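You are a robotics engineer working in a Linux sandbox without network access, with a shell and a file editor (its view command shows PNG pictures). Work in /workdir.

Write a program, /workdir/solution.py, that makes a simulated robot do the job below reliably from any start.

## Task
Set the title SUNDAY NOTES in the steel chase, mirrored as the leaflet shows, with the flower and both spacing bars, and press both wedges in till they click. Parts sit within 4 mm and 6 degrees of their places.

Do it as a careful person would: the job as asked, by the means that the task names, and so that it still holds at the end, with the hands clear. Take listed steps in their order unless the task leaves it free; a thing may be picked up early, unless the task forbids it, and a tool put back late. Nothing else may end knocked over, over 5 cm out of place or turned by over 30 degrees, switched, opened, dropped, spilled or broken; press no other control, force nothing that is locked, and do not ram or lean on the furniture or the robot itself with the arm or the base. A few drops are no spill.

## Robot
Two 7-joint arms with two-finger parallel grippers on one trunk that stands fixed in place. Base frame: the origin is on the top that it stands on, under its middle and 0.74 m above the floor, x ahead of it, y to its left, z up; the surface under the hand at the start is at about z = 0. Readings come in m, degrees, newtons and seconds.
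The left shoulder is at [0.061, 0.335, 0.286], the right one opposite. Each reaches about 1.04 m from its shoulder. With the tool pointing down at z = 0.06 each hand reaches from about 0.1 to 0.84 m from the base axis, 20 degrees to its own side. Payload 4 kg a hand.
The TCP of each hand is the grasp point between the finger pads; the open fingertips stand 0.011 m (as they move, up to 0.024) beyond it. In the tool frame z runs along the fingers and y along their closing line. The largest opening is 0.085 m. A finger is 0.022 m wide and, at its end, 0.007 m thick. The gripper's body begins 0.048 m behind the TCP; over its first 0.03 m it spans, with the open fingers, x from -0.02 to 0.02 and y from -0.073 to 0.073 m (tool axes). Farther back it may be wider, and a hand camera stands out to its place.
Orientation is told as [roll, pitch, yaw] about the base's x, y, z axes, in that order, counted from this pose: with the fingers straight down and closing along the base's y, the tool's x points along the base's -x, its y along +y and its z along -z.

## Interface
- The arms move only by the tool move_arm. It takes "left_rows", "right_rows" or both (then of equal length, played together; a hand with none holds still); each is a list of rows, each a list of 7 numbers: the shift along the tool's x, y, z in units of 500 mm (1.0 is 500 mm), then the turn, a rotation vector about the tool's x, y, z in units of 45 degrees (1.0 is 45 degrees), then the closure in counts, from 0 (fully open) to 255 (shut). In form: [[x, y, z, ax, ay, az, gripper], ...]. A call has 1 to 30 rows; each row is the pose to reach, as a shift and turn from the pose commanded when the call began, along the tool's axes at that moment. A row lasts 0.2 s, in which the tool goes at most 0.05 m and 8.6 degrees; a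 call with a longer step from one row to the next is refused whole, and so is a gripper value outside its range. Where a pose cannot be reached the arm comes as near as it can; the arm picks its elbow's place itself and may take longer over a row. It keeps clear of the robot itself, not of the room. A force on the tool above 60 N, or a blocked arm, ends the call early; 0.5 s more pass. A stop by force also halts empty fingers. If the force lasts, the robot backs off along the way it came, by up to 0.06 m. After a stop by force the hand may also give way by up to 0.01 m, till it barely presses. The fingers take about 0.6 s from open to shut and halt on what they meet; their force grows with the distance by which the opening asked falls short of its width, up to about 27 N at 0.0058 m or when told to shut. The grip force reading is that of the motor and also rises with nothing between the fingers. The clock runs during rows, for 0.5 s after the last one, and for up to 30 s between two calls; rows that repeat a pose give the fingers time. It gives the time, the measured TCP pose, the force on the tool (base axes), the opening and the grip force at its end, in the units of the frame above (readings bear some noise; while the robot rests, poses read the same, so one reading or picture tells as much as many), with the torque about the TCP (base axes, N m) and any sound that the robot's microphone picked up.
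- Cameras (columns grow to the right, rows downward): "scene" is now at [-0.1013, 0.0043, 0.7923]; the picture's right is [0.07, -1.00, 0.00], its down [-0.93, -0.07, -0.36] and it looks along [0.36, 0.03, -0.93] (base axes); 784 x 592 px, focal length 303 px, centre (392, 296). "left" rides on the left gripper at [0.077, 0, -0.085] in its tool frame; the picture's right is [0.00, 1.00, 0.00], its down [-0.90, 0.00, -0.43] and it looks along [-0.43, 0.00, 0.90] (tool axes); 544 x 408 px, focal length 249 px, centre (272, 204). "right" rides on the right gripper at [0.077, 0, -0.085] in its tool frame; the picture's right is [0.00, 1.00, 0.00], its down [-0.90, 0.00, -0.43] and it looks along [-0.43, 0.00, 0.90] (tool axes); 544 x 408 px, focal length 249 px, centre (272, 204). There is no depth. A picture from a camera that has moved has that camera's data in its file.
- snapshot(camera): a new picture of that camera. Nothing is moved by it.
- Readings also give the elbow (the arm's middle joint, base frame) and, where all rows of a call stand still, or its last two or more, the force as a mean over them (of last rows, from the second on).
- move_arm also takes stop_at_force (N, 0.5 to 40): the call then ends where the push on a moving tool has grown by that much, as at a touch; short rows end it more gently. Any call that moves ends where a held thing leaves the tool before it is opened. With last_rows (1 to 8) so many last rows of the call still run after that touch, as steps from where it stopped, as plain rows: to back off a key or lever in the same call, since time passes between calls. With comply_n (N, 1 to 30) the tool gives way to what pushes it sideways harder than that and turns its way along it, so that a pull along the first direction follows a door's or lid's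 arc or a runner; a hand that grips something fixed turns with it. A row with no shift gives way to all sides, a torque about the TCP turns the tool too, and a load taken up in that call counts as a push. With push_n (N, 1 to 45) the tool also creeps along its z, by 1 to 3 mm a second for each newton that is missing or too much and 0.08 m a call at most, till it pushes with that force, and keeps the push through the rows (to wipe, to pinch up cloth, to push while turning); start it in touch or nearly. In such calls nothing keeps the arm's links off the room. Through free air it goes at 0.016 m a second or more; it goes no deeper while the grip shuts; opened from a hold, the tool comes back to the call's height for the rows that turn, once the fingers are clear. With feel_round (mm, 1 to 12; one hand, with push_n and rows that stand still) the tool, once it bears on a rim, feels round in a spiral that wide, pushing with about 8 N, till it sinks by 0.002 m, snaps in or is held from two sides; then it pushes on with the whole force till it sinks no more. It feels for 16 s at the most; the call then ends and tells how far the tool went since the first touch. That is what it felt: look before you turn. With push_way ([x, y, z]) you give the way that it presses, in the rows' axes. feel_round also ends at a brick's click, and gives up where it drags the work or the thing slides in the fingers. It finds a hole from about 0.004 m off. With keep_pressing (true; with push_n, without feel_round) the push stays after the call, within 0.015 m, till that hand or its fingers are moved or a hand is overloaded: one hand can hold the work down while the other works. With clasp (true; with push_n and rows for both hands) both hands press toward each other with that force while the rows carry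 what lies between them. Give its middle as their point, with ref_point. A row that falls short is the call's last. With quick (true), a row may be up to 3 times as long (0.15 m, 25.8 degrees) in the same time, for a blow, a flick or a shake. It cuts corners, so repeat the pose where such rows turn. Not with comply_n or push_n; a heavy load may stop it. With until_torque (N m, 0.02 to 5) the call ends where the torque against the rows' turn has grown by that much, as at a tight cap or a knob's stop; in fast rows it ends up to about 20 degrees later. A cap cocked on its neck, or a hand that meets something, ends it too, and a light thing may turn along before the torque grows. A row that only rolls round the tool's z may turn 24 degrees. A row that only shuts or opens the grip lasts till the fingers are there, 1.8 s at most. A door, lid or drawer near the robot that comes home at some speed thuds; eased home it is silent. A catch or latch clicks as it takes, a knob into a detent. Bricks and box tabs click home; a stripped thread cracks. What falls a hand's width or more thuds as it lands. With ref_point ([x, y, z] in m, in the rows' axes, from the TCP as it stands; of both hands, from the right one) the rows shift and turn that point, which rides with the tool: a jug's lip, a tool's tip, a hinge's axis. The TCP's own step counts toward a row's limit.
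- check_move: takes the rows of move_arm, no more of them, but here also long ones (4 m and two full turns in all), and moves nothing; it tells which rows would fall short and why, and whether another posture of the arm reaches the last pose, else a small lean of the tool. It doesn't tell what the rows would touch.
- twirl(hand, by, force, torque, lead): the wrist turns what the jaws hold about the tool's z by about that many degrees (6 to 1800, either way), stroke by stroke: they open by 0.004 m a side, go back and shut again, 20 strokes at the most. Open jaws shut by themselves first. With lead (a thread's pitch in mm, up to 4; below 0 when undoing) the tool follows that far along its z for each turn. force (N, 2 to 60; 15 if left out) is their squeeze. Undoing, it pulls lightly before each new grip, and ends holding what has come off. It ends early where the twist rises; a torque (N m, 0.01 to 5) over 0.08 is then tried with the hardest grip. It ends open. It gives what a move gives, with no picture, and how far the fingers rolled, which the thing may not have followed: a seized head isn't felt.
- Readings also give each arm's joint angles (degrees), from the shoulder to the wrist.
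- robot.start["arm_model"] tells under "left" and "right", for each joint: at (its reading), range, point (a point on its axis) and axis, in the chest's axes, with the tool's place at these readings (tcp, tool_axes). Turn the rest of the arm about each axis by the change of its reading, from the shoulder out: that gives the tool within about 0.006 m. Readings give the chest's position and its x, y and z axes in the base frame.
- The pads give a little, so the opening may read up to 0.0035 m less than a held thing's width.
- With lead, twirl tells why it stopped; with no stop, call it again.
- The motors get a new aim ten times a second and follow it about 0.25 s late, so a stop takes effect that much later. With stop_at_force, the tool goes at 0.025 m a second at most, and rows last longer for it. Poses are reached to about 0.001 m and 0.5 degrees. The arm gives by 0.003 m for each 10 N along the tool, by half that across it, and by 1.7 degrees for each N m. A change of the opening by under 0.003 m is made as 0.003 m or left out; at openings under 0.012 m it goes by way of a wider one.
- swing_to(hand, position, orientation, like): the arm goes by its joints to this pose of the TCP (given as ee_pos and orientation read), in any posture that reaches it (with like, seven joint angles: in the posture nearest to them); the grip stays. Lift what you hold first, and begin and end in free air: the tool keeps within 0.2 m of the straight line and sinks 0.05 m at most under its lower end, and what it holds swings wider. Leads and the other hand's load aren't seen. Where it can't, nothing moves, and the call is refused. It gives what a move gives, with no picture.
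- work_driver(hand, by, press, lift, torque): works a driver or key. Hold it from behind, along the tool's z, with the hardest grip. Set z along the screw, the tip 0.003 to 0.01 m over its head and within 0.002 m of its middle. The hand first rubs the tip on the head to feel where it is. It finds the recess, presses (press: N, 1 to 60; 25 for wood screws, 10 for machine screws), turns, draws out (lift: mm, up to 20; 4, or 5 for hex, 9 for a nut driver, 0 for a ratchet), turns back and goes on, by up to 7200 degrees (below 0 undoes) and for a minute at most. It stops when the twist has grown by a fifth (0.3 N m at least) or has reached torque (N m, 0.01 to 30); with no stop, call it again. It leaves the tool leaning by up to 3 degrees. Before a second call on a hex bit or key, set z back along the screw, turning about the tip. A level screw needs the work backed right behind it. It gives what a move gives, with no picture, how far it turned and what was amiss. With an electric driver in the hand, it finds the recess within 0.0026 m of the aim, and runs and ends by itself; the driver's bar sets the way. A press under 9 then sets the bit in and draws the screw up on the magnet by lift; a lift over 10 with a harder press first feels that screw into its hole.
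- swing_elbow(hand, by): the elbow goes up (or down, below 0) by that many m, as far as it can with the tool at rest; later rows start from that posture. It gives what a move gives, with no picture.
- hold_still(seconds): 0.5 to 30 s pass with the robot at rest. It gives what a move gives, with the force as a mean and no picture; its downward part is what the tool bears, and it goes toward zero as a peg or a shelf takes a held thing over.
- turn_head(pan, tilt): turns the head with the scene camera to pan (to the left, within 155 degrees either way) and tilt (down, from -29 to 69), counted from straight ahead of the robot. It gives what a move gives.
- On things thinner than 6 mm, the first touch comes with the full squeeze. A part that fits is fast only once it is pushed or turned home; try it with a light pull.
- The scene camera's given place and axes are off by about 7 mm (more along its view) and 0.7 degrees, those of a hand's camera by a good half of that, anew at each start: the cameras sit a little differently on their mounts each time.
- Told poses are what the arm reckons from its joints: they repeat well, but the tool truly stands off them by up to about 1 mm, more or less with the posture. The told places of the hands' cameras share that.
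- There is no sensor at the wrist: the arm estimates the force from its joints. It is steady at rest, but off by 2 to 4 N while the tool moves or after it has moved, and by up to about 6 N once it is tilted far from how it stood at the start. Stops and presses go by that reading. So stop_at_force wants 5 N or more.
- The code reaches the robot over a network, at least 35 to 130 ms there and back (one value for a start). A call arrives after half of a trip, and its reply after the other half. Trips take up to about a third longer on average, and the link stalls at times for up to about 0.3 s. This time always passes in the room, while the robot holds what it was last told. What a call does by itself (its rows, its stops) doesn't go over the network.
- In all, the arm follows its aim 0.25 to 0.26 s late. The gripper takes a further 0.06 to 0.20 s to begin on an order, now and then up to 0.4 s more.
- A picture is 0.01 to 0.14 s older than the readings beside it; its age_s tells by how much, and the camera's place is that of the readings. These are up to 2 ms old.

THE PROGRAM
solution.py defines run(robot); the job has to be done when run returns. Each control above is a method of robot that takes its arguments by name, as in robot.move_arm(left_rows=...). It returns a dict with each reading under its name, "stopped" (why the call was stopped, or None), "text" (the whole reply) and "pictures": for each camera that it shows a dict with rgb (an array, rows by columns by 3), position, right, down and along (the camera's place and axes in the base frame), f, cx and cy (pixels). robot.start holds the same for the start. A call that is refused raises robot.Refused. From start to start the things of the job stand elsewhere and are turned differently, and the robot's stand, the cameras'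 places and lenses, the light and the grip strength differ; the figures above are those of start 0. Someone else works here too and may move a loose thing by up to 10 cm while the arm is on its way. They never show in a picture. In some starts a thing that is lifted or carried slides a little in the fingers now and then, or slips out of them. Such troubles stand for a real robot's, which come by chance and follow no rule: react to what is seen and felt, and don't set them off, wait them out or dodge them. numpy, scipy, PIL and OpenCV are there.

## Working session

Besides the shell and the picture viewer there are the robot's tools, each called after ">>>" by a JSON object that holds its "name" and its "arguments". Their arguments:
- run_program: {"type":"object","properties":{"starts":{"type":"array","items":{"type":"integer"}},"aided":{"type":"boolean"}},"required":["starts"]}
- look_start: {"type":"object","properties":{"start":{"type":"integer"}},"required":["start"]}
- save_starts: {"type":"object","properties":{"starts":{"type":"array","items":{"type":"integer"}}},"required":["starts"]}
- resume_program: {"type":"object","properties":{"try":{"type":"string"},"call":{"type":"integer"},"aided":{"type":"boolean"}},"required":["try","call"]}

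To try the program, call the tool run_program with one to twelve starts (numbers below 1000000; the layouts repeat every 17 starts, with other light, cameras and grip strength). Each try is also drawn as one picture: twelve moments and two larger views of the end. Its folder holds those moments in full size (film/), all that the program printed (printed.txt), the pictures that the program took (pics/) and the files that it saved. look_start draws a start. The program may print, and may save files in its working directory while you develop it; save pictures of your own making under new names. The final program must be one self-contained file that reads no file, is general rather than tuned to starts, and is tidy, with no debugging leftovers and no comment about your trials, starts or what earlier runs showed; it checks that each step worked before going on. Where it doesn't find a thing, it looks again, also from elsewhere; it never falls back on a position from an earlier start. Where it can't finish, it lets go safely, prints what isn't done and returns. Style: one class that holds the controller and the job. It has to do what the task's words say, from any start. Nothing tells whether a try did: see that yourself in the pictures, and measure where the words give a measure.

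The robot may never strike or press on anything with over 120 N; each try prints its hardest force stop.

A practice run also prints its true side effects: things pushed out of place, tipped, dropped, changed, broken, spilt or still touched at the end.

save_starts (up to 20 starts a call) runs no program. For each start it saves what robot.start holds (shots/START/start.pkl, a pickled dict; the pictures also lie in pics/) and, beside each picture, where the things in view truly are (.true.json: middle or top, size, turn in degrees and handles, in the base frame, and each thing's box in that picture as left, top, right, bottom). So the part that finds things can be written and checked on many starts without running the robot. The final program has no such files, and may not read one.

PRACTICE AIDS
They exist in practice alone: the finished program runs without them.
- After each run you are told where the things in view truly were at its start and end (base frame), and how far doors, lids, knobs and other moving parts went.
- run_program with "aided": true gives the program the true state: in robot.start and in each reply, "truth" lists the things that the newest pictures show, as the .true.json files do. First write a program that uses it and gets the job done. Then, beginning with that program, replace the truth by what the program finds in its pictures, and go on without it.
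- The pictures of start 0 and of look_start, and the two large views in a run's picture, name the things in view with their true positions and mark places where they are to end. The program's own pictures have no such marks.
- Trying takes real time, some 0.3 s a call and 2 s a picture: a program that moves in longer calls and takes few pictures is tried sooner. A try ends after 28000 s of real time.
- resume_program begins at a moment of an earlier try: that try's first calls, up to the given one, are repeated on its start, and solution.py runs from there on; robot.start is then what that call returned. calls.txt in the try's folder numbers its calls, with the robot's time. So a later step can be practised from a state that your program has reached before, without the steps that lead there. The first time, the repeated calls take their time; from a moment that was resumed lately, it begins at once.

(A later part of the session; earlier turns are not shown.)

```bash
cd /workdir; cmp solution.py dev/final_candidate3.py && cat src/e_class.py
```

```text
# ---------------------------------------------------------------- controller and job

class Typesetter:
    """The controller of both arms, and the job.

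    One arm works at a time while the other is parked. `parts` lists the loose parts as last seen, and `seated` counts
    the slots that are filled. A step that goes wrong raises a RuntimeError, and the work goes on from what is seen.
    """

    def __init__(self, robot):
        self.robot, self.state = robot, robot.start
        self.arms = {hand: arm_model(robot.start, hand) for hand in HANDS}
        self.aim = {hand: self.tool(hand) for hand in HANDS}
        self.opening = {hand: self.state[hand + '_grip_width'] for hand in HANDS}
        self.load = dict.fromkeys(HANDS)
        self.busy, self.resting = set(HANDS), {hand: self.joints(hand) for hand in HANDS}
        self.lenses, self.mounts, self.colours, self.camera_offsets = {}, {}, {}, {hand: [] for hand in HANDS}
        self.chase = self.scene_chase = self.leaflet = self.overview = None
        self.chases, self.parts, self.failed, self.astray, self.redone = {}, [], [], [], []
        self.seated = self.detours = self.mishaps = 0
        self.in_doubt = self.clicked = self.out_of_reach = False

    # ------------------------------------------------------------ controls

    def call(self, name, **arguments):
        """Runs a control and keeps its readings. Returns why it ended early, or None."""
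        reply = getattr(self.robot, name)(**arguments)
        self.state = {**self.state, **reply}
        self.clicked |= any(sound in str(reply.get('heard')) for sound in ('snap', 'click'))
        self.out_of_reach = any('out of reach' in key for key in reply)
        return reply['stopped']

    def tool(self, hand):
        rot = Rotation.from_euler('xyz', self.state[hand + '_orientation'], degrees=True).as_matrix()
        return frame(rot, self.state[hand + '_ee_pos']) @ FINGERS_DOWN

    def joints(self, hand):
        return np.array(self.state[hand + '_joint angles'])

    def rows(self, hand, poses):
        """The rows of move_arm that lead through some poses, with the present opening."""
        steps = offset(self.aim[hand], np.array(poses))
        for before, spin in zip(steps[:, 3:], steps[1:, 3:]):
            spin[:] = min(spin, spin - 2 * np.pi * unit(spin), key=lambda vector: norm(vector - before))
        steps /= [0.5] * 3 + [np.pi / 4] * 3
        closure = int(round(255 * np.clip(1 - self.opening[hand] / FULL_OPENING, 0, 1)))
        return {hand + '_rows': [[*map(float, step), closure] for step in steps]}

    def move(self, hand, corners, step=0.04, **options):
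        """Moves the tool straight from pose to pose. Returns why it did not get there, or None.

        Rows count from the commanded pose, which is kept as the aim: a tool that touches something stands off it.
        """
        poses = [self.aim[hand]]
        for corner in corners:
            distance, angle = apart(poses[-1], corner)
            poses.extend(between(poses[-1], corner, int(np.ceil(max(distance / step, angle / 7.5, 1e-3)))))
        poses = poses[1:]
        while poses:
            count = self.safe_rows(hand, poses[:20])
            if not count:
                return 'the elbow has no room'
            batch, poses = poses[:count], poses[count:]
            stopped = self.call('move_arm', **self.rows(hand, batch), **options)
            reached = near(batch[-1], self.tool(hand), 0.005, 3)
            touching = 'stop_at_force' in options or norm(self.state[hand + '_force']) > 8
            if stopped or self.out_of_reach or not (reached or touching):
                self.aim[hand] = self.tool(hand)
            else:
                self.aim[hand] = batch[-1] if touching else between(batch[-1], self.tool(hand), 5)[0]
            if stopped or not reached:
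                return stopped or 'the arm fell short'
        return None

    def safe_rows(self, hand, poses):
        """How many of some poses the arm may go through before its elbow has to be checked again."""
        course = track(self.arms[hand], self.joints(hand), np.array([[self.aim[hand], *poses]]))[0][0]
        rooms = self.elbow_gap(hand, course)
        drifts = ELBOW_DRIFT * np.abs(np.diff(course, axis=0)).max(1).cumsum()
        return max(int(rooms[1] > min(0, rooms[0] - 0.0005)), np.argmin([*(rooms[1:] > drifts), False]))

    def go(self, hand, corners, **options):
        """A move that has to arrive."""
        stopped = self.move(hand, corners, **options)
        if stopped:
            raise RuntimeError(stopped)

    def set_opening(self, hand, opening):
        if abs(opening - self.opening[hand]) > 0.001:
            self.opening[hand] = opening
            self.call('move_arm', **self.rows(hand, [self.aim[hand]] * 2))

    def swing(self, hand, stops):
        """Goes by the joints through some postures, in short pieces so that the way is known."""
        for stop in stops:
            start = self.joints(hand)
            pieces = int(np.abs(stop - start)[:6].max() // 50) + 1
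            for joints in np.linspace(start, stop, pieces + 1)[1:]:
                pose = forward(self.arms[hand], joints)[0]
                angles = Rotation.from_matrix((pose @ FINGERS_DOWN)[:3, :3]).as_euler('xyz', degrees=True)
                stopped = self.call('swing_to', hand=hand, position=pose[:3, 3].tolist(),
                                    orientation=angles.tolist(), like=joints.tolist())
                self.aim[hand] = self.tool(hand)
                if stopped or np.abs(self.joints(hand) - joints).max() > 20:
                    raise RuntimeError(stopped or 'the arm took another posture')

    # ------------------------------------------------------------ free space

    def arm_boxes(self, hand, margin=0.0):
        """An arm as it stands while it is not at work."""
        tool, points, _ = forward(self.arms[hand], self.resting[hand])
        return [rod(points[1], points[3], 0.055 + margin), rod(points[3], points[5], 0.05 + margin),
                rod(points[5], mapped(tool, [(0, 0, -0.16)])[0], 0.045 + margin),
                (tool @ shift(0.02, 0, -0.075), (0.075, 0.075, 0.095), margin)]

    def trunk_boxes(self, margin=0.0):
        columns = [rod(arm.points[1] * (1, 1, 0), arm.points[1], 0.05 + margin) for arm in self.arms.values()]
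        return [*columns, (shift(z=0.02), (0.02, 0.02, 0.005), 0.028), (shift(z=0.09), (0.07, 0.02, 0.01), 0.012),
                rod((0, 0, 0.05), (-0.15, 0, 0.75), 0.02), (shift(-0.13, 0, 0.8), (0.03, 0.03, 0.03), 0.05)]

    def room_boxes(self):
        """The walls behind and left of the table, and the leaflet with its stand."""
        if self.chase is None:
            return []
        boxes = [(self.chase @ shift(y=TABLE[1][1] + 0.5), (3, 0.5, 3), 0.02),
                 (self.chase @ shift(x=TABLE[0][0] - 0.55), (0.5, 3, 3), 0.02)]
        if self.leaflet is not None:
            sheet = self.leaflet @ turn('x', 90 - LEAFLET_LEAN) @ shift(0, LEAFLET_LENGTH / 2, -0.002)
            boxes += [(sheet, (LEAFLET_WIDTH / 2, LEAFLET_LENGTH / 2, 0.002), 0.008),
                      (self.leaflet @ shift(0, 0.15, 0.11), (LEAFLET_WIDTH / 2, 0.04, 0.11), 0.008)]
        return boxes

    def tall_boxes(self, hand):
        return [*self.trunk_boxes(0.011), *self.room_boxes(), *self.arm_boxes(other(hand), 0.02)]

    def part_boxes(self, skip=None):
        return boxes_of(part for part in [*self.parts, *self.seated_parts()] if part is not skip)

    def rim_boxes(self):
        middle, half = np.add(OUTSIDE, POCKET) / 2, np.subtract(OUTSIDE, POCKET) / 2
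        boxes = [(shift(side * middle[0], 0, RIM / 2), (half[0], OUTSIDE[1], RIM / 2)) for side in (-1, 1)]
        boxes += [(shift(0, side * middle[1], RIM / 2), (OUTSIDE[0], half[1], RIM / 2)) for side in (-1, 1)]
        boxes += [(shift(side * (OUTSIDE[0] + 0.01), 0, 0.004), (0.01, 0.01, 0.004)) for side in (-1, 1)]
        return [(self.chase @ pose, half, 0) for pose, half in boxes]

    def shape(self, hand):
        """The hand as it is now, with what it holds."""
        return shape_of(self.opening[hand], self.load[hand])

    def hand_gap(self, hand, tools, shape, skip=None):
        """The room around a hand of some shape at some poses, not counting the part `skip`."""
        centres = mapped(tools, shape.centres)
        boxes = [*self.tall_boxes(hand), *self.rim_boxes(), *self.part_boxes(skip)]
        return np.minimum(gap(centres, shape.radii, boxes), (centres[..., 2] - shape.radii).min(-1) - BOARD)

    def way_gap(self, hand, tools, shape, skip=None):
        """The least room for a hand along a way; a load also has to stay over the table."""
        room = self.hand_gap(hand, tools, shape, skip).min()
        if shape.loaded:
            places = (inv(self.chase) @ tools)[..., :2, 3]
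            room = min(room, (places - TABLE[0]).min(), (TABLE[1] - places).min())
        return room

    def arm_gap(self, hand, joints):
        return gap(*arm_spheres(self.arms[hand], joints), self.tall_boxes(hand))

    def elbow_gap(self, hand, joints):
        return gap(forward(self.arms[hand], joints)[1][..., 3:4, :], ELBOW_RADIUS, self.room_boxes())

    def free_postures(self, hand, pose):
        """The postures for a tool pose in which the arm touches nothing."""
        joints = postures(self.arms[hand], pose)
        joints = joints[self.arm_gap(hand, joints) > 0.005] if len(joints) else joints
        return joints[self.elbow_gap(hand, joints) > ELBOW_ROOM] if len(joints) else joints

    # ------------------------------------------------------------ ways through the air

    def sweeps(self, hand, start, goal, shape):
        """Tool paths from pose to pose, as corners, the best first. A load stays low, and beside the work if it can."""
        first, last = raised(start, shape), raised(goal, shape)
        quaternion = Rotation.from_matrix(last[:3, :3] @ first[:3, :3].T).as_quat(canonical=True)
        short = np.degrees(2 * np.arctan2(quaternion[2], quaternion[3]))
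        middle, shoulder = (first[:3, 3] + last[:3, 3]) / 2, self.arms[hand].points[1]
        outward = unit((middle - shoulder) * (1, 1, 0) + (0.05, 0, 0))
        vias = [middle, shoulder + 0.45 * outward, *mapped(self.chase, VIAS)]
        work = [(pose, half + (0, 0, 1), 0) for pose, half, _ in boxes_of(self.seated_parts())]
        paths, costs = [], []
        for yaw, via, rise, steady in product((short, short - np.copysign(360, short)), vias, (0, 0.04, 0.15), (1, 0)):
            shares = np.linspace(0, 1, 7) if steady else np.clip(np.linspace(-0.25, 1.25, 7), 0, 1)
            turns = turn('z', yaw * shares) @ first @ nudge(np.outer(shares, offset(first, turn('z', -yaw) @ last)))
            ends, via = (first[:3, 3], last[:3, 3]), np.array([*via[:2], middle[2]])
            places = [*np.linspace(ends[0], via, 3, endpoint=False), *np.linspace(via, ends[1], 4)] if steady \
                else [ends[0], *[via] * 5, ends[1]]
            corners = raised(frame(turns[:, :3, :3], places), shape, CARRY_HEIGHT + rise)
            paths.append([start, *corners, goal])
            lengths, legs = norm(np.subtract(ends, via), axis=1), np.linspace(ends, [via] * 2, 20)[..., None, :]
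            risk = shape.loaded and 6 * rise + 0.08 * (gap(via[None], 0, [(self.chase, (*OUTSIDE, 1), 0)]) < 0.02) \
                + 4 * (gap(legs, 0, work) < 0.012).mean(0) @ lengths
            costs.append(lengths.sum() + abs(yaw) / 900 + 0.05 * (not steady) + 2 * rise + risk)
        return np.array(paths)[np.argsort(costs)]

    def routes(self, hand, joints, corners, shape, skip=None):
        """Clear tool paths from the first of some poses to the second, from where the arm can go on through the rest.

        Yields the corners of each whole path, and the posture at its end.
        """
        paths = self.sweeps(hand, *corners[:2], shape)
        paths = np.concatenate([paths, np.tile(np.reshape(corners[2:], (-1, 4, 4)), (len(paths), 1, 1, 1))], 1)
        for batch in (paths[:6], paths[6:]):
            tools = between(batch[:, :-1], batch[:, 1:], 4).reshape(len(batch), -1, 4, 4)
            courses, fine = track(self.arms[hand], joints, tools)
            rooms = np.minimum(ELBOW_ROOM, self.elbow_gap(hand, joints) + np.linspace(-0.003, 0.02, tools.shape[1]))
            for index in np.flatnonzero(fine & (self.elbow_gap(hand, courses) > rooms).all(1)):
                if self.arm_gap(hand, courses[index, 4:]).min() > 0 \
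                        and self.way_gap(hand, tools[index, 4:28], shape, skip) > 0.002 \
                        and self.way_gap(hand, tools[index, 28:32], shape, skip) > 0:
                    yield batch[index], courses[index, -1]

    def possible(self, hand, corners):
        """Whether the robot itself finds that it can go through some poses, the first being where it is."""
        poses = between(corners[:-1], corners[1:], min(3, 30 // (len(corners) - 1))).reshape(-1, 4, 4)
        return hand + ' hand would fall short' not in self.robot.check_move(**self.rows(hand, poses))

    def sweep_to(self, hand, goal, onward=(), suits=None):
        """Goes to a pose along a tool path. Tells if it could."""
        routes = self.routes(hand, self.joints(hand), [self.aim[hand], goal, *onward], self.shape(hand))
        for corners, joints in islice(routes, 4):
            if (suits is None or suits(joints)) and self.possible(hand, corners):
                self.go(hand, corners[1:9], step=0.03 if self.load[hand] else 0.04)
                return True
        return False

    def joint_way(self, hand, start, ends):
        """Postures that lead clear of everything from one posture to one of some others, or None."""
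        arm, shape, chance = self.arms[hand], self.shape(hand), np.random.default_rng(self.mishaps)
        arm_room = min(0, self.arm_gap(hand, start) - 0.003)
        hand_room = min(0.004, self.way_gap(hand, forward(arm, start)[0], shape) - 0.002)

        def clear(first, second):
            joints = np.linspace(first, second, int(np.abs(first - second).max() // 3) + 3)[1:]
            return self.arm_gap(hand, joints).min() > arm_room \
                and self.way_gap(hand, forward(arm, joints)[0], shape) > hand_room

        for end in ends:
            if clear(start, end):
                return [end]
        trees = [[start]], [[end] for end in ends]
        for attempt in range(200 if len(ends) else 0):
            shares = chance.dirichlet((1, 1, 1), 7).T
            via = (shares * (start, ends[attempt % len(ends)], PARKED)).sum(0) + chance.normal(0, 5 + attempt / 8, 7)
            via = np.clip(via, *arm.limits.T)
            if not clear(via, via):
                continue
            links = [next((way for way in sorted(tree, key=lambda way: effort(way[-1], via))[:3]
                           if clear(way[-1], via)), None) for tree in trees]
            if all(links):
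                return [*links[0][1:], via, *links[1][::-1]]
            for tree, link in zip(trees, links):
                if link:
                    tree.append([*link, via])
        return None

    def swing_to_any(self, hand, ends):
        """Lifts the hand and goes by the joints to one of some postures. Tells if it could."""
        for height in (0.14, CARRY_HEIGHT + 0.02, CARRY_HEIGHT):
            lift = between(self.aim[hand], raised(self.aim[hand], self.shape(hand), height), 4)
            course, fine = track(self.arms[hand], self.joints(hand), lift[None])
            if fine[0] and self.way_gap(hand, lift[1:], self.shape(hand)) > 0.004:
                break
        stops = self.joint_way(hand, course[0, -1], ends)
        if stops:
            if apart(self.aim[hand], lift[-1])[0] > 0.002:
                self.move(hand, lift[-1:])
            self.swing(hand, stops)
        return bool(stops)

    def swing_over(self, hand, goal, onward=(), suits=None):
        """Goes by the joints to above a pose, and then down to it. Tells if it could."""
        arm = self.arms[hand]
        for height in (0.12, CARRY_HEIGHT):
            top = raised(goal, self.shape(hand), height)
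            seeds = self.free_postures(hand, top)
            if not len(seeds) or self.way_gap(hand, between(goal, top, 4), self.shape(hand)) < 0:
                continue
            corners = np.array([top, top, goal, *onward])
            tools = between(corners[:-1], corners[1:], 4).reshape(-1, 4, 4)
            courses, fine = track(arm, seeds, np.tile(tools, (len(seeds), 1, 1, 1)))
            fine &= (self.arm_gap(hand, courses).min(1) > 0) & (self.elbow_gap(hand, courses).min(1) > ELBOW_ROOM)
            courses = courses[fine]
            order = np.argsort(effort(self.joints(hand), courses[:, 3]) + strain(arm, courses[:, 3]))
            ends = (course[3] for course in courses[order[:8]] if suits is None or suits(course[-1]))
            if self.swing_to_any(hand, list(islice(ends, 3))):
                if not self.possible(hand, corners[1:]):
                    return False
                self.go(hand, [goal])
                return True
        return False

    def travel(self, hand, goal, onward=(), suits=None):
        """Brings the tool to a pose from which it can go on through some more, into a posture that suits."""
        self.park(other(hand))
        self.busy.add(hand)
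        return self.sweep_to(hand, goal, onward, suits) or self.swing_over(hand, goal, onward, suits)

    def park(self, hand):
        """Folds an arm up high over its own shoulder."""
        if hand in self.busy:
            roll = np.clip(self.joints(hand)[6], -120, 120)
            ends = [PARKED + (inward, 0, 0, 0, 0, 0, roll) for inward in (-15, 0, 15, 30)]
            yaw = yaw_of(self.aim[hand] @ FINGERS_DOWN)
            middle = shift(0.4, self.arms[hand].points[1, 1] / 2, 0.2) @ turn('z', yaw) @ FINGERS_DOWN
            if not (self.swing_to_any(hand, ends) or self.sweep_to(hand, middle) and self.swing_to_any(hand, ends)):
                raise RuntimeError(f'the {hand} arm has no clear way up')
            self.busy.discard(hand)
            self.resting[hand] = self.joints(hand)
```

```bash
cd /workdir && tail -25 runs/062_start31854/calls.txt | cut -c1-220; ls runs/062_start31854/pics | tail -8; ls runs/062_start31854/film
```

```text
471 704.4 s move_arm
472 706.9 s move_arm
473 708.7 s move_arm
474 710.7 s move_arm
475 711.5 s move_arm
476 714.5 s move_arm
477 717.7 s move_arm
478 721.0 s move_arm
479 724.5 s move_arm
480 727.9 s move_arm
481 731.4 s move_arm
482 734.7 s move_arm
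483 738.1 s move_arm
484 741.5 s move_arm
485 744.8 s move_arm
486 748.0 s move_arm
487 751.2 s move_arm
488 754.3 s move_arm
489 757.6 s move_arm
490 760.6 s move_arm
491 763.9 s move_arm
492 766.8 s move_arm
493 769.7 s move_arm
494 772.7 s move_arm
495 778.5 s move_arm
474_left.json
474_left.png
503_right.json
503_right.png
505_right.json
505_right.png
512_right.json
512_right.png
00_0s.png
01_38s.png
02_63s.png
03_99s.png
04_141s.png
05_195s.png
06_243s.png
07_337s.png
08_466s.png
09_606s.png
10_675s.png
11_779s.png
```

View /workdir/runs/062_start31854/film.png

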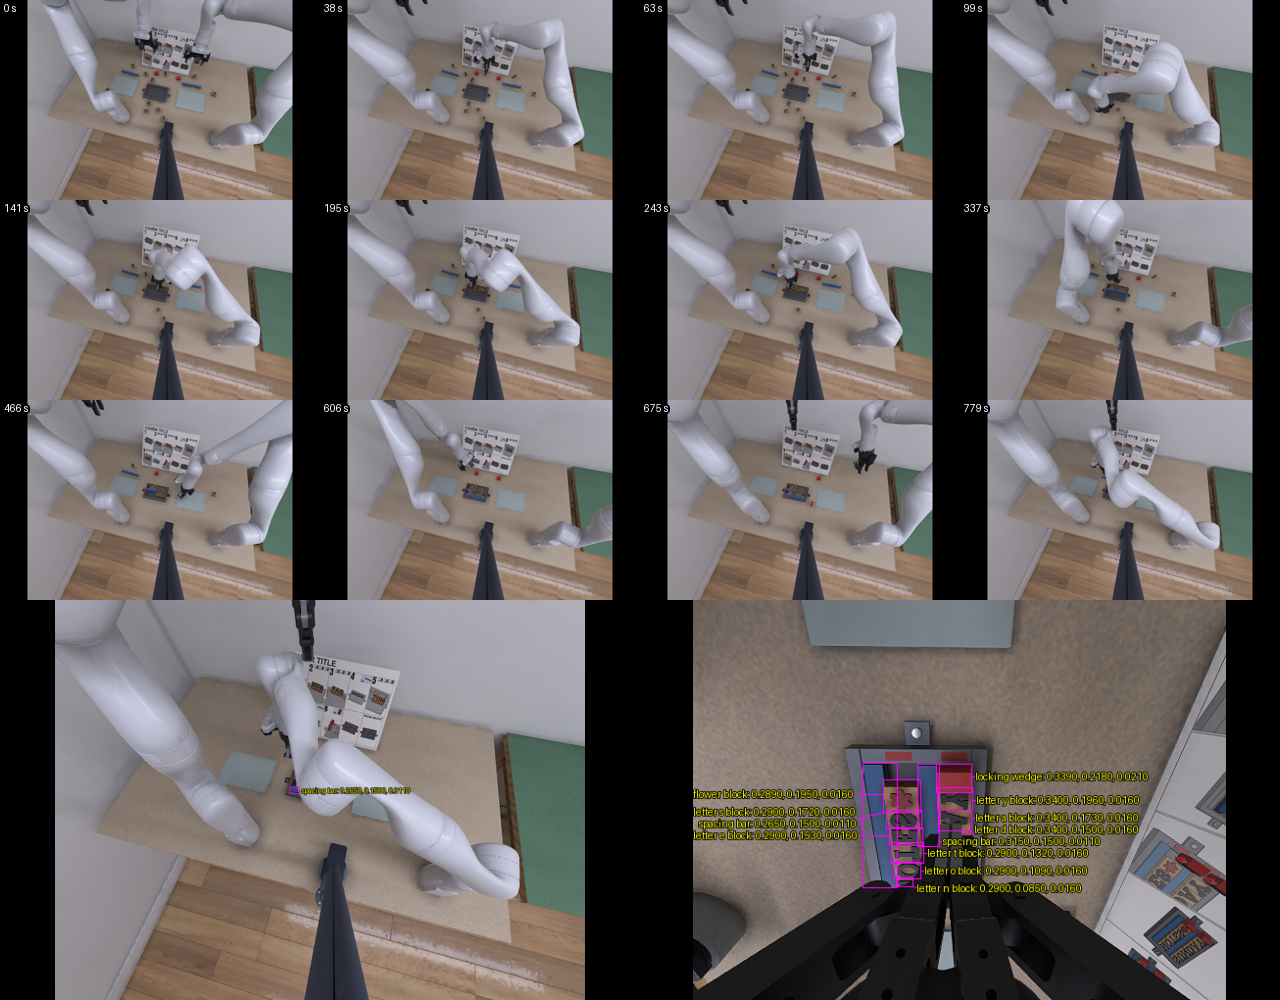

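```bash
cd /workdir && ls && wc -l src/* && cat src/e_class.py
```

```text
dev
pics
runs
shots
solution.py
src
start0
    68 src/a_head.py
    31 src/a_headglyphs.py
   214 src/b_geom.py
   156 src/c_plan.py
   209 src/d_vision.py
   396 src/d_vparts.py
   317 src/e_class.py
   188 src/f_see.py
   240 src/g_hands.py
   301 src/h_job.py
     4 src/z_run.py
  2124 total


# ---------------------------------------------------------------- controller and job

class Typesetter:
    """The controller of both arms, and the job.

    One arm works at a time while the other is parked. `parts` lists the loose parts as last seen, and `seated` counts
    the slots that are filled. A step that goes wrong raises a RuntimeError, and the work goes on from what is seen.
    """

    def __init__(self, robot):
        self.robot, self.state = robot, robot.start
        self.arms = {hand: arm_model(robot.start, hand) for hand in HANDS}
        self.aim = {hand: self.tool(hand) for hand in HANDS}
        self.opening = {hand: self.state[hand + '_grip_width'] for hand in HANDS}
        self.load = dict.fromkeys(HANDS)
        self.busy, self.resting = set(HANDS), {hand: self.joints(hand) for hand in HANDS}
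        self.lenses, self.mounts, self.colours, self.camera_offsets = {}, {}, {}, {hand: [] for hand in HANDS}
        self.chase = self.scene_chase = self.leaflet = self.overview = None
        self.chases, self.parts, self.failed, self.astray, self.redone = {}, [], [], [], []
        self.seated = self.detours = self.mishaps = 0
        self.in_doubt = self.clicked = self.out_of_reach = False

    # ------------------------------------------------------------ controls

    def call(self, name, **arguments):
        """Runs a control and keeps its readings. Returns why it ended early, or None."""
        reply = getattr(self.robot, name)(**arguments)
        self.state = {**self.state, **reply}
        self.clicked |= any(sound in str(reply.get('heard')) for sound in ('snap', 'click'))
        self.out_of_reach = any('out of reach' in key for key in reply)
        return reply['stopped']

    def tool(self, hand):
        rot = Rotation.from_euler('xyz', self.state[hand + '_orientation'], degrees=True).as_matrix()
        return frame(rot, self.state[hand + '_ee_pos']) @ FINGERS_DOWN

    def joints(self, hand):
        return np.array(self.state[hand + '_joint angles'])

    def rows(self, hand, poses):
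        """The rows of move_arm that lead through some poses, with the present opening."""
        steps = offset(self.aim[hand], np.array(poses))
        for before, spin in zip(steps[:, 3:], steps[1:, 3:]):
            spin[:] = min(spin, spin - 2 * np.pi * unit(spin), key=lambda vector: norm(vector - before))
        steps /= [0.5] * 3 + [np.pi / 4] * 3
        closure = int(round(255 * np.clip(1 - self.opening[hand] / FULL_OPENING, 0, 1)))
        return {hand + '_rows': [[*map(float, step), closure] for step in steps]}

    def move(self, hand, corners, step=0.04, **options):
        """Moves the tool straight from pose to pose. Returns why it did not get there, or None.

        Rows count from the commanded pose, which is kept as the aim: a tool that touches something stands off it.
        """
        poses = [self.aim[hand]]
        for corner in corners:
            distance, angle = apart(poses[-1], corner)
            poses.extend(between(poses[-1], corner, int(np.ceil(max(distance / step, angle / 7.5, 1e-3)))))
        poses = poses[1:]
        while poses:
            count = self.safe_rows(hand, poses[:20])
            if not count:
                return 'the elbow has no room'
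            batch, poses = poses[:count], poses[count:]
            stopped = self.call('move_arm', **self.rows(hand, batch), **options)
            reached = near(batch[-1], self.tool(hand), 0.005, 3)
            touching = 'stop_at_force' in options or norm(self.state[hand + '_force']) > 8
            if stopped or self.out_of_reach or not (reached or touching):
                self.aim[hand] = self.tool(hand)
            else:
                self.aim[hand] = batch[-1] if touching else between(batch[-1], self.tool(hand), 5)[0]
            if stopped or not reached:
                return stopped or 'the arm fell short'
        return None

    def safe_rows(self, hand, poses):
        """How many of some poses the arm may go through before its elbow has to be checked again."""
        course = track(self.arms[hand], self.joints(hand), np.array([[self.aim[hand], *poses]]))[0][0]
        rooms = self.elbow_gap(hand, course)
        drifts = ELBOW_DRIFT * np.abs(np.diff(course, axis=0)).max(1).cumsum()
        return max(int(rooms[1] > min(0, rooms[0] - 0.0005)), np.argmin([*(rooms[1:] > drifts), False]))

    def go(self, hand, corners, **options):
        """A move that has to arrive."""
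        stopped = self.move(hand, corners, **options)
        if stopped:
            raise RuntimeError(stopped)

    def set_opening(self, hand, opening):
        if abs(opening - self.opening[hand]) > 0.001:
            self.opening[hand] = opening
            self.call('move_arm', **self.rows(hand, [self.aim[hand]] * 2))

    def swing(self, hand, stops):
        """Goes by the joints through some postures, in short pieces so that the way is known."""
        for stop in stops:
            start = self.joints(hand)
            pieces = int(np.abs(stop - start)[:6].max() // 50) + 1
            for joints in np.linspace(start, stop, pieces + 1)[1:]:
                pose = forward(self.arms[hand], joints)[0]
                angles = Rotation.from_matrix((pose @ FINGERS_DOWN)[:3, :3]).as_euler('xyz', degrees=True)
                stopped = self.call('swing_to', hand=hand, position=pose[:3, 3].tolist(),
                                    orientation=angles.tolist(), like=joints.tolist())
                self.aim[hand] = self.tool(hand)
                if stopped or np.abs(self.joints(hand) - joints).max() > 20:
                    raise RuntimeError(stopped or 'the arm took another posture')

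    # ------------------------------------------------------------ free space

    def arm_boxes(self, hand, margin=0.0):
        """An arm as it stands while it is not at work."""
        tool, points, _ = forward(self.arms[hand], self.resting[hand])
        return [rod(points[1], points[3], 0.055 + margin), rod(points[3], points[5], 0.05 + margin),
                rod(points[5], mapped(tool, [(0, 0, -0.16)])[0], 0.045 + margin),
                (tool @ shift(0.02, 0, -0.075), (0.075, 0.075, 0.095), margin)]

    def trunk_boxes(self, margin=0.0):
        columns = [rod(arm.points[1] * (1, 1, 0), arm.points[1], 0.05 + margin) for arm in self.arms.values()]
        return [*columns, (shift(z=0.02), (0.02, 0.02, 0.005), 0.028), (shift(z=0.09), (0.07, 0.02, 0.01), 0.012),
                rod((0, 0, 0.05), (-0.15, 0, 0.75), 0.02), (shift(-0.13, 0, 0.8), (0.03, 0.03, 0.03), 0.05)]

    def room_boxes(self):
        """The walls behind and left of the table, and the leaflet with its stand."""
        if self.chase is None:
            return []
        boxes = [(self.chase @ shift(y=TABLE[1][1] + 0.5), (3, 0.5, 3), 0.02),
                 (self.chase @ shift(x=TABLE[0][0] - 0.55), (0.5, 3, 3), 0.02)]
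        if self.leaflet is not None:
            sheet = self.leaflet @ turn('x', 90 - LEAFLET_LEAN) @ shift(0, LEAFLET_LENGTH / 2, -0.002)
            boxes += [(sheet, (LEAFLET_WIDTH / 2, LEAFLET_LENGTH / 2, 0.002), 0.008),
                      (self.leaflet @ shift(0, 0.15, 0.11), (LEAFLET_WIDTH / 2, 0.04, 0.11), 0.008)]
        return boxes

    def tall_boxes(self, hand):
        return [*self.trunk_boxes(0.011), *self.room_boxes(), *self.arm_boxes(other(hand), 0.02)]

    def part_boxes(self, skip=None):
        return boxes_of(part for part in [*self.parts, *self.seated_parts()] if part is not skip)

    def rim_boxes(self):
        middle, half = np.add(OUTSIDE, POCKET) / 2, np.subtract(OUTSIDE, POCKET) / 2
        boxes = [(shift(side * middle[0], 0, RIM / 2), (half[0], OUTSIDE[1], RIM / 2)) for side in (-1, 1)]
        boxes += [(shift(0, side * middle[1], RIM / 2), (OUTSIDE[0], half[1], RIM / 2)) for side in (-1, 1)]
        boxes += [(shift(side * (OUTSIDE[0] + 0.01), 0, 0.004), (0.01, 0.01, 0.004)) for side in (-1, 1)]
        return [(self.chase @ pose, half, 0) for pose, half in boxes]

    def shape(self, hand):
        """The hand as it is now, with what it holds."""
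        return shape_of(self.opening[hand], self.load[hand])

    def hand_gap(self, hand, tools, shape, skip=None):
        """The room around a hand of some shape at some poses, not counting the part `skip`."""
        centres = mapped(tools, shape.centres)
        boxes = [*self.tall_boxes(hand), *self.rim_boxes(), *self.part_boxes(skip)]
        return np.minimum(gap(centres, shape.radii, boxes), (centres[..., 2] - shape.radii).min(-1) - BOARD)

    def way_gap(self, hand, tools, shape, skip=None):
        """The least room for a hand along a way; a load also has to stay over the table."""
        room = self.hand_gap(hand, tools, shape, skip).min()
        if shape.loaded:
            places = (inv(self.chase) @ tools)[..., :2, 3]
            room = min(room, (places - TABLE[0]).min(), (TABLE[1] - places).min())
        return room

    def arm_gap(self, hand, joints):
        return gap(*arm_spheres(self.arms[hand], joints), self.tall_boxes(hand))

    def elbow_gap(self, hand, joints):
        return gap(forward(self.arms[hand], joints)[1][..., 3:4, :], ELBOW_RADIUS, self.room_boxes())

    def free_postures(self, hand, pose):
        """The postures for a tool pose in which the arm touches nothing."""
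        joints = postures(self.arms[hand], pose)
        joints = joints[self.arm_gap(hand, joints) > 0.005] if len(joints) else joints
        return joints[self.elbow_gap(hand, joints) > ELBOW_ROOM] if len(joints) else joints

    # ------------------------------------------------------------ ways through the air

    def sweeps(self, hand, start, goal, shape):
        """Tool paths from pose to pose, as corners, the best first. A load stays low, and beside the work if it can."""
        first, last = raised(start, shape), raised(goal, shape)
        quaternion = Rotation.from_matrix(last[:3, :3] @ first[:3, :3].T).as_quat(canonical=True)
        short = np.degrees(2 * np.arctan2(quaternion[2], quaternion[3]))
        middle, shoulder = (first[:3, 3] + last[:3, 3]) / 2, self.arms[hand].points[1]
        outward = unit((middle - shoulder) * (1, 1, 0) + (0.05, 0, 0))
        vias = [middle, shoulder + 0.45 * outward, *mapped(self.chase, VIAS)]
        work = [(pose, half + (0, 0, 1), 0) for pose, half, _ in boxes_of(self.seated_parts())]
        paths, costs = [], []
        for yaw, via, rise, steady in product((short, short - np.copysign(360, short)), vias, (0, 0.04, 0.15), (1, 0)):
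            shares = np.linspace(0, 1, 7) if steady else np.clip(np.linspace(-0.25, 1.25, 7), 0, 1)
            turns = turn('z', yaw * shares) @ first @ nudge(np.outer(shares, offset(first, turn('z', -yaw) @ last)))
            ends, via = (first[:3, 3], last[:3, 3]), np.array([*via[:2], middle[2]])
            places = [*np.linspace(ends[0], via, 3, endpoint=False), *np.linspace(via, ends[1], 4)] if steady \
                else [ends[0], *[via] * 5, ends[1]]
            corners = raised(frame(turns[:, :3, :3], places), shape, CARRY_HEIGHT + rise)
            paths.append([start, *corners, goal])
            lengths, legs = norm(np.subtract(ends, via), axis=1), np.linspace(ends, [via] * 2, 20)[..., None, :]
            risk = shape.loaded and 6 * rise + 0.08 * (gap(via[None], 0, [(self.chase, (*OUTSIDE, 1), 0)]) < 0.02) \
                + 4 * (gap(legs, 0, work) < 0.012).mean(0) @ lengths
            costs.append(lengths.sum() + abs(yaw) / 900 + 0.05 * (not steady) + 2 * rise + risk)
        return np.array(paths)[np.argsort(costs)]

    def routes(self, hand, joints, corners, shape, skip=None):
        """Clear tool paths from the first of some poses to the second, from where the arm can go on through the rest.

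        Yields the corners of each whole path, and the posture at its end.
        """
        paths = self.sweeps(hand, *corners[:2], shape)
        paths = np.concatenate([paths, np.tile(np.reshape(corners[2:], (-1, 4, 4)), (len(paths), 1, 1, 1))], 1)
        for batch in (paths[:6], paths[6:]):
            tools = between(batch[:, :-1], batch[:, 1:], 4).reshape(len(batch), -1, 4, 4)
            courses, fine = track(self.arms[hand], joints, tools)
            rooms = np.minimum(ELBOW_ROOM, self.elbow_gap(hand, joints) + np.linspace(-0.003, 0.02, tools.shape[1]))
            for index in np.flatnonzero(fine & (self.elbow_gap(hand, courses) > rooms).all(1)):
                if self.arm_gap(hand, courses[index, 4:]).min() > 0 \
                        and self.way_gap(hand, tools[index, 4:28], shape, skip) > 0.002 \
                        and self.way_gap(hand, tools[index, 28:32], shape, skip) > 0:
                    yield batch[index], courses[index, -1]

    def possible(self, hand, corners):
        """Whether the robot itself finds that it can go through some poses, the first being where it is."""
        poses = between(corners[:-1], corners[1:], min(3, 30 // (len(corners) - 1))).reshape(-1, 4, 4)
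        return hand + ' hand would fall short' not in self.robot.check_move(**self.rows(hand, poses))

    def sweep_to(self, hand, goal, onward=(), suits=None):
        """Goes to a pose along a tool path. Tells if it could."""
        routes = self.routes(hand, self.joints(hand), [self.aim[hand], goal, *onward], self.shape(hand))
        for corners, joints in islice(routes, 4):
            if (suits is None or suits(joints)) and self.possible(hand, corners):
                self.go(hand, corners[1:9], step=0.03 if self.load[hand] else 0.04)
                return True
        return False

    def joint_way(self, hand, start, ends):
        """Postures that lead clear of everything from one posture to one of some others, or None."""
        arm, shape, chance = self.arms[hand], self.shape(hand), np.random.default_rng(self.mishaps)
        arm_room = min(0, self.arm_gap(hand, start) - 0.003)
        hand_room = min(0.004, self.way_gap(hand, forward(arm, start)[0], shape) - 0.002)

        def clear(first, second):
            joints = np.linspace(first, second, int(np.abs(first - second).max() // 3) + 3)[1:]
            return self.arm_gap(hand, joints).min() > arm_room \
                and self.way_gap(hand, forward(arm, joints)[0], shape) > hand_room

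        for end in ends:
            if clear(start, end):
                return [end]
        trees = [[start]], [[end] for end in ends]
        for attempt in range(200 if len(ends) else 0):
            shares = chance.dirichlet((1, 1, 1), 7).T
            via = (shares * (start, ends[attempt % len(ends)], PARKED)).sum(0) + chance.normal(0, 5 + attempt / 8, 7)
            via = np.clip(via, *arm.limits.T)
            if not clear(via, via):
                continue
            links = [next((way for way in sorted(tree, key=lambda way: effort(way[-1], via))[:3]
                           if clear(way[-1], via)), None) for tree in trees]
            if all(links):
                return [*links[0][1:], via, *links[1][::-1]]
            for tree, link in zip(trees, links):
                if link:
                    tree.append([*link, via])
        return None

    def swing_to_any(self, hand, ends):
        """Lifts the hand and goes by the joints to one of some postures. Tells if it could."""
        for height in (0.14, CARRY_HEIGHT + 0.02, CARRY_HEIGHT):
            lift = between(self.aim[hand], raised(self.aim[hand], self.shape(hand), height), 4)
            course, fine = track(self.arms[hand], self.joints(hand), lift[None])
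            if fine[0] and self.way_gap(hand, lift[1:], self.shape(hand)) > 0.004:
                break
        stops = self.joint_way(hand, course[0, -1], ends)
        if stops:
            if apart(self.aim[hand], lift[-1])[0] > 0.002:
                self.move(hand, lift[-1:])
            self.swing(hand, stops)
        return bool(stops)

    def swing_over(self, hand, goal, onward=(), suits=None):
        """Goes by the joints to above a pose, and then down to it. Tells if it could."""
        arm = self.arms[hand]
        for height in (0.12, CARRY_HEIGHT):
            top = raised(goal, self.shape(hand), height)
            seeds = self.free_postures(hand, top)
            if not len(seeds) or self.way_gap(hand, between(goal, top, 4), self.shape(hand)) < 0:
                continue
            corners = np.array([top, top, goal, *onward])
            tools = between(corners[:-1], corners[1:], 4).reshape(-1, 4, 4)
            courses, fine = track(arm, seeds, np.tile(tools, (len(seeds), 1, 1, 1)))
            fine &= (self.arm_gap(hand, courses).min(1) > 0) & (self.elbow_gap(hand, courses).min(1) > ELBOW_ROOM)
            courses = courses[fine]
            order = np.argsort(effort(self.joints(hand), courses[:, 3]) + strain(arm, courses[:, 3]))
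            ends = (course[3] for course in courses[order[:8]] if suits is None or suits(course[-1]))
            if self.swing_to_any(hand, list(islice(ends, 3))):
                if not self.possible(hand, corners[1:]):
                    return False
                self.go(hand, [goal])
                return True
        return False

    def travel(self, hand, goal, onward=(), suits=None):
        """Brings the tool to a pose from which it can go on through some more, into a posture that suits."""
        self.park(other(hand))
        self.busy.add(hand)
        return self.sweep_to(hand, goal, onward, suits) or self.swing_over(hand, goal, onward, suits)

    def park(self, hand):
        """Folds an arm up high over its own shoulder."""
        if hand in self.busy:
            roll = np.clip(self.joints(hand)[6], -120, 120)
            ends = [PARKED + (inward, 0, 0, 0, 0, 0, roll) for inward in (-15, 0, 15, 30)]
            yaw = yaw_of(self.aim[hand] @ FINGERS_DOWN)
            middle = shift(0.4, self.arms[hand].points[1, 1] / 2, 0.2) @ turn('z', yaw) @ FINGERS_DOWN
            if not (self.swing_to_any(hand, ends) or self.sweep_to(hand, middle) and self.swing_to_any(hand, ends)):
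                raise RuntimeError(f'the {hand} arm has no clear way up')
            self.busy.discard(hand)
            self.resting[hand] = self.joints(hand)
```

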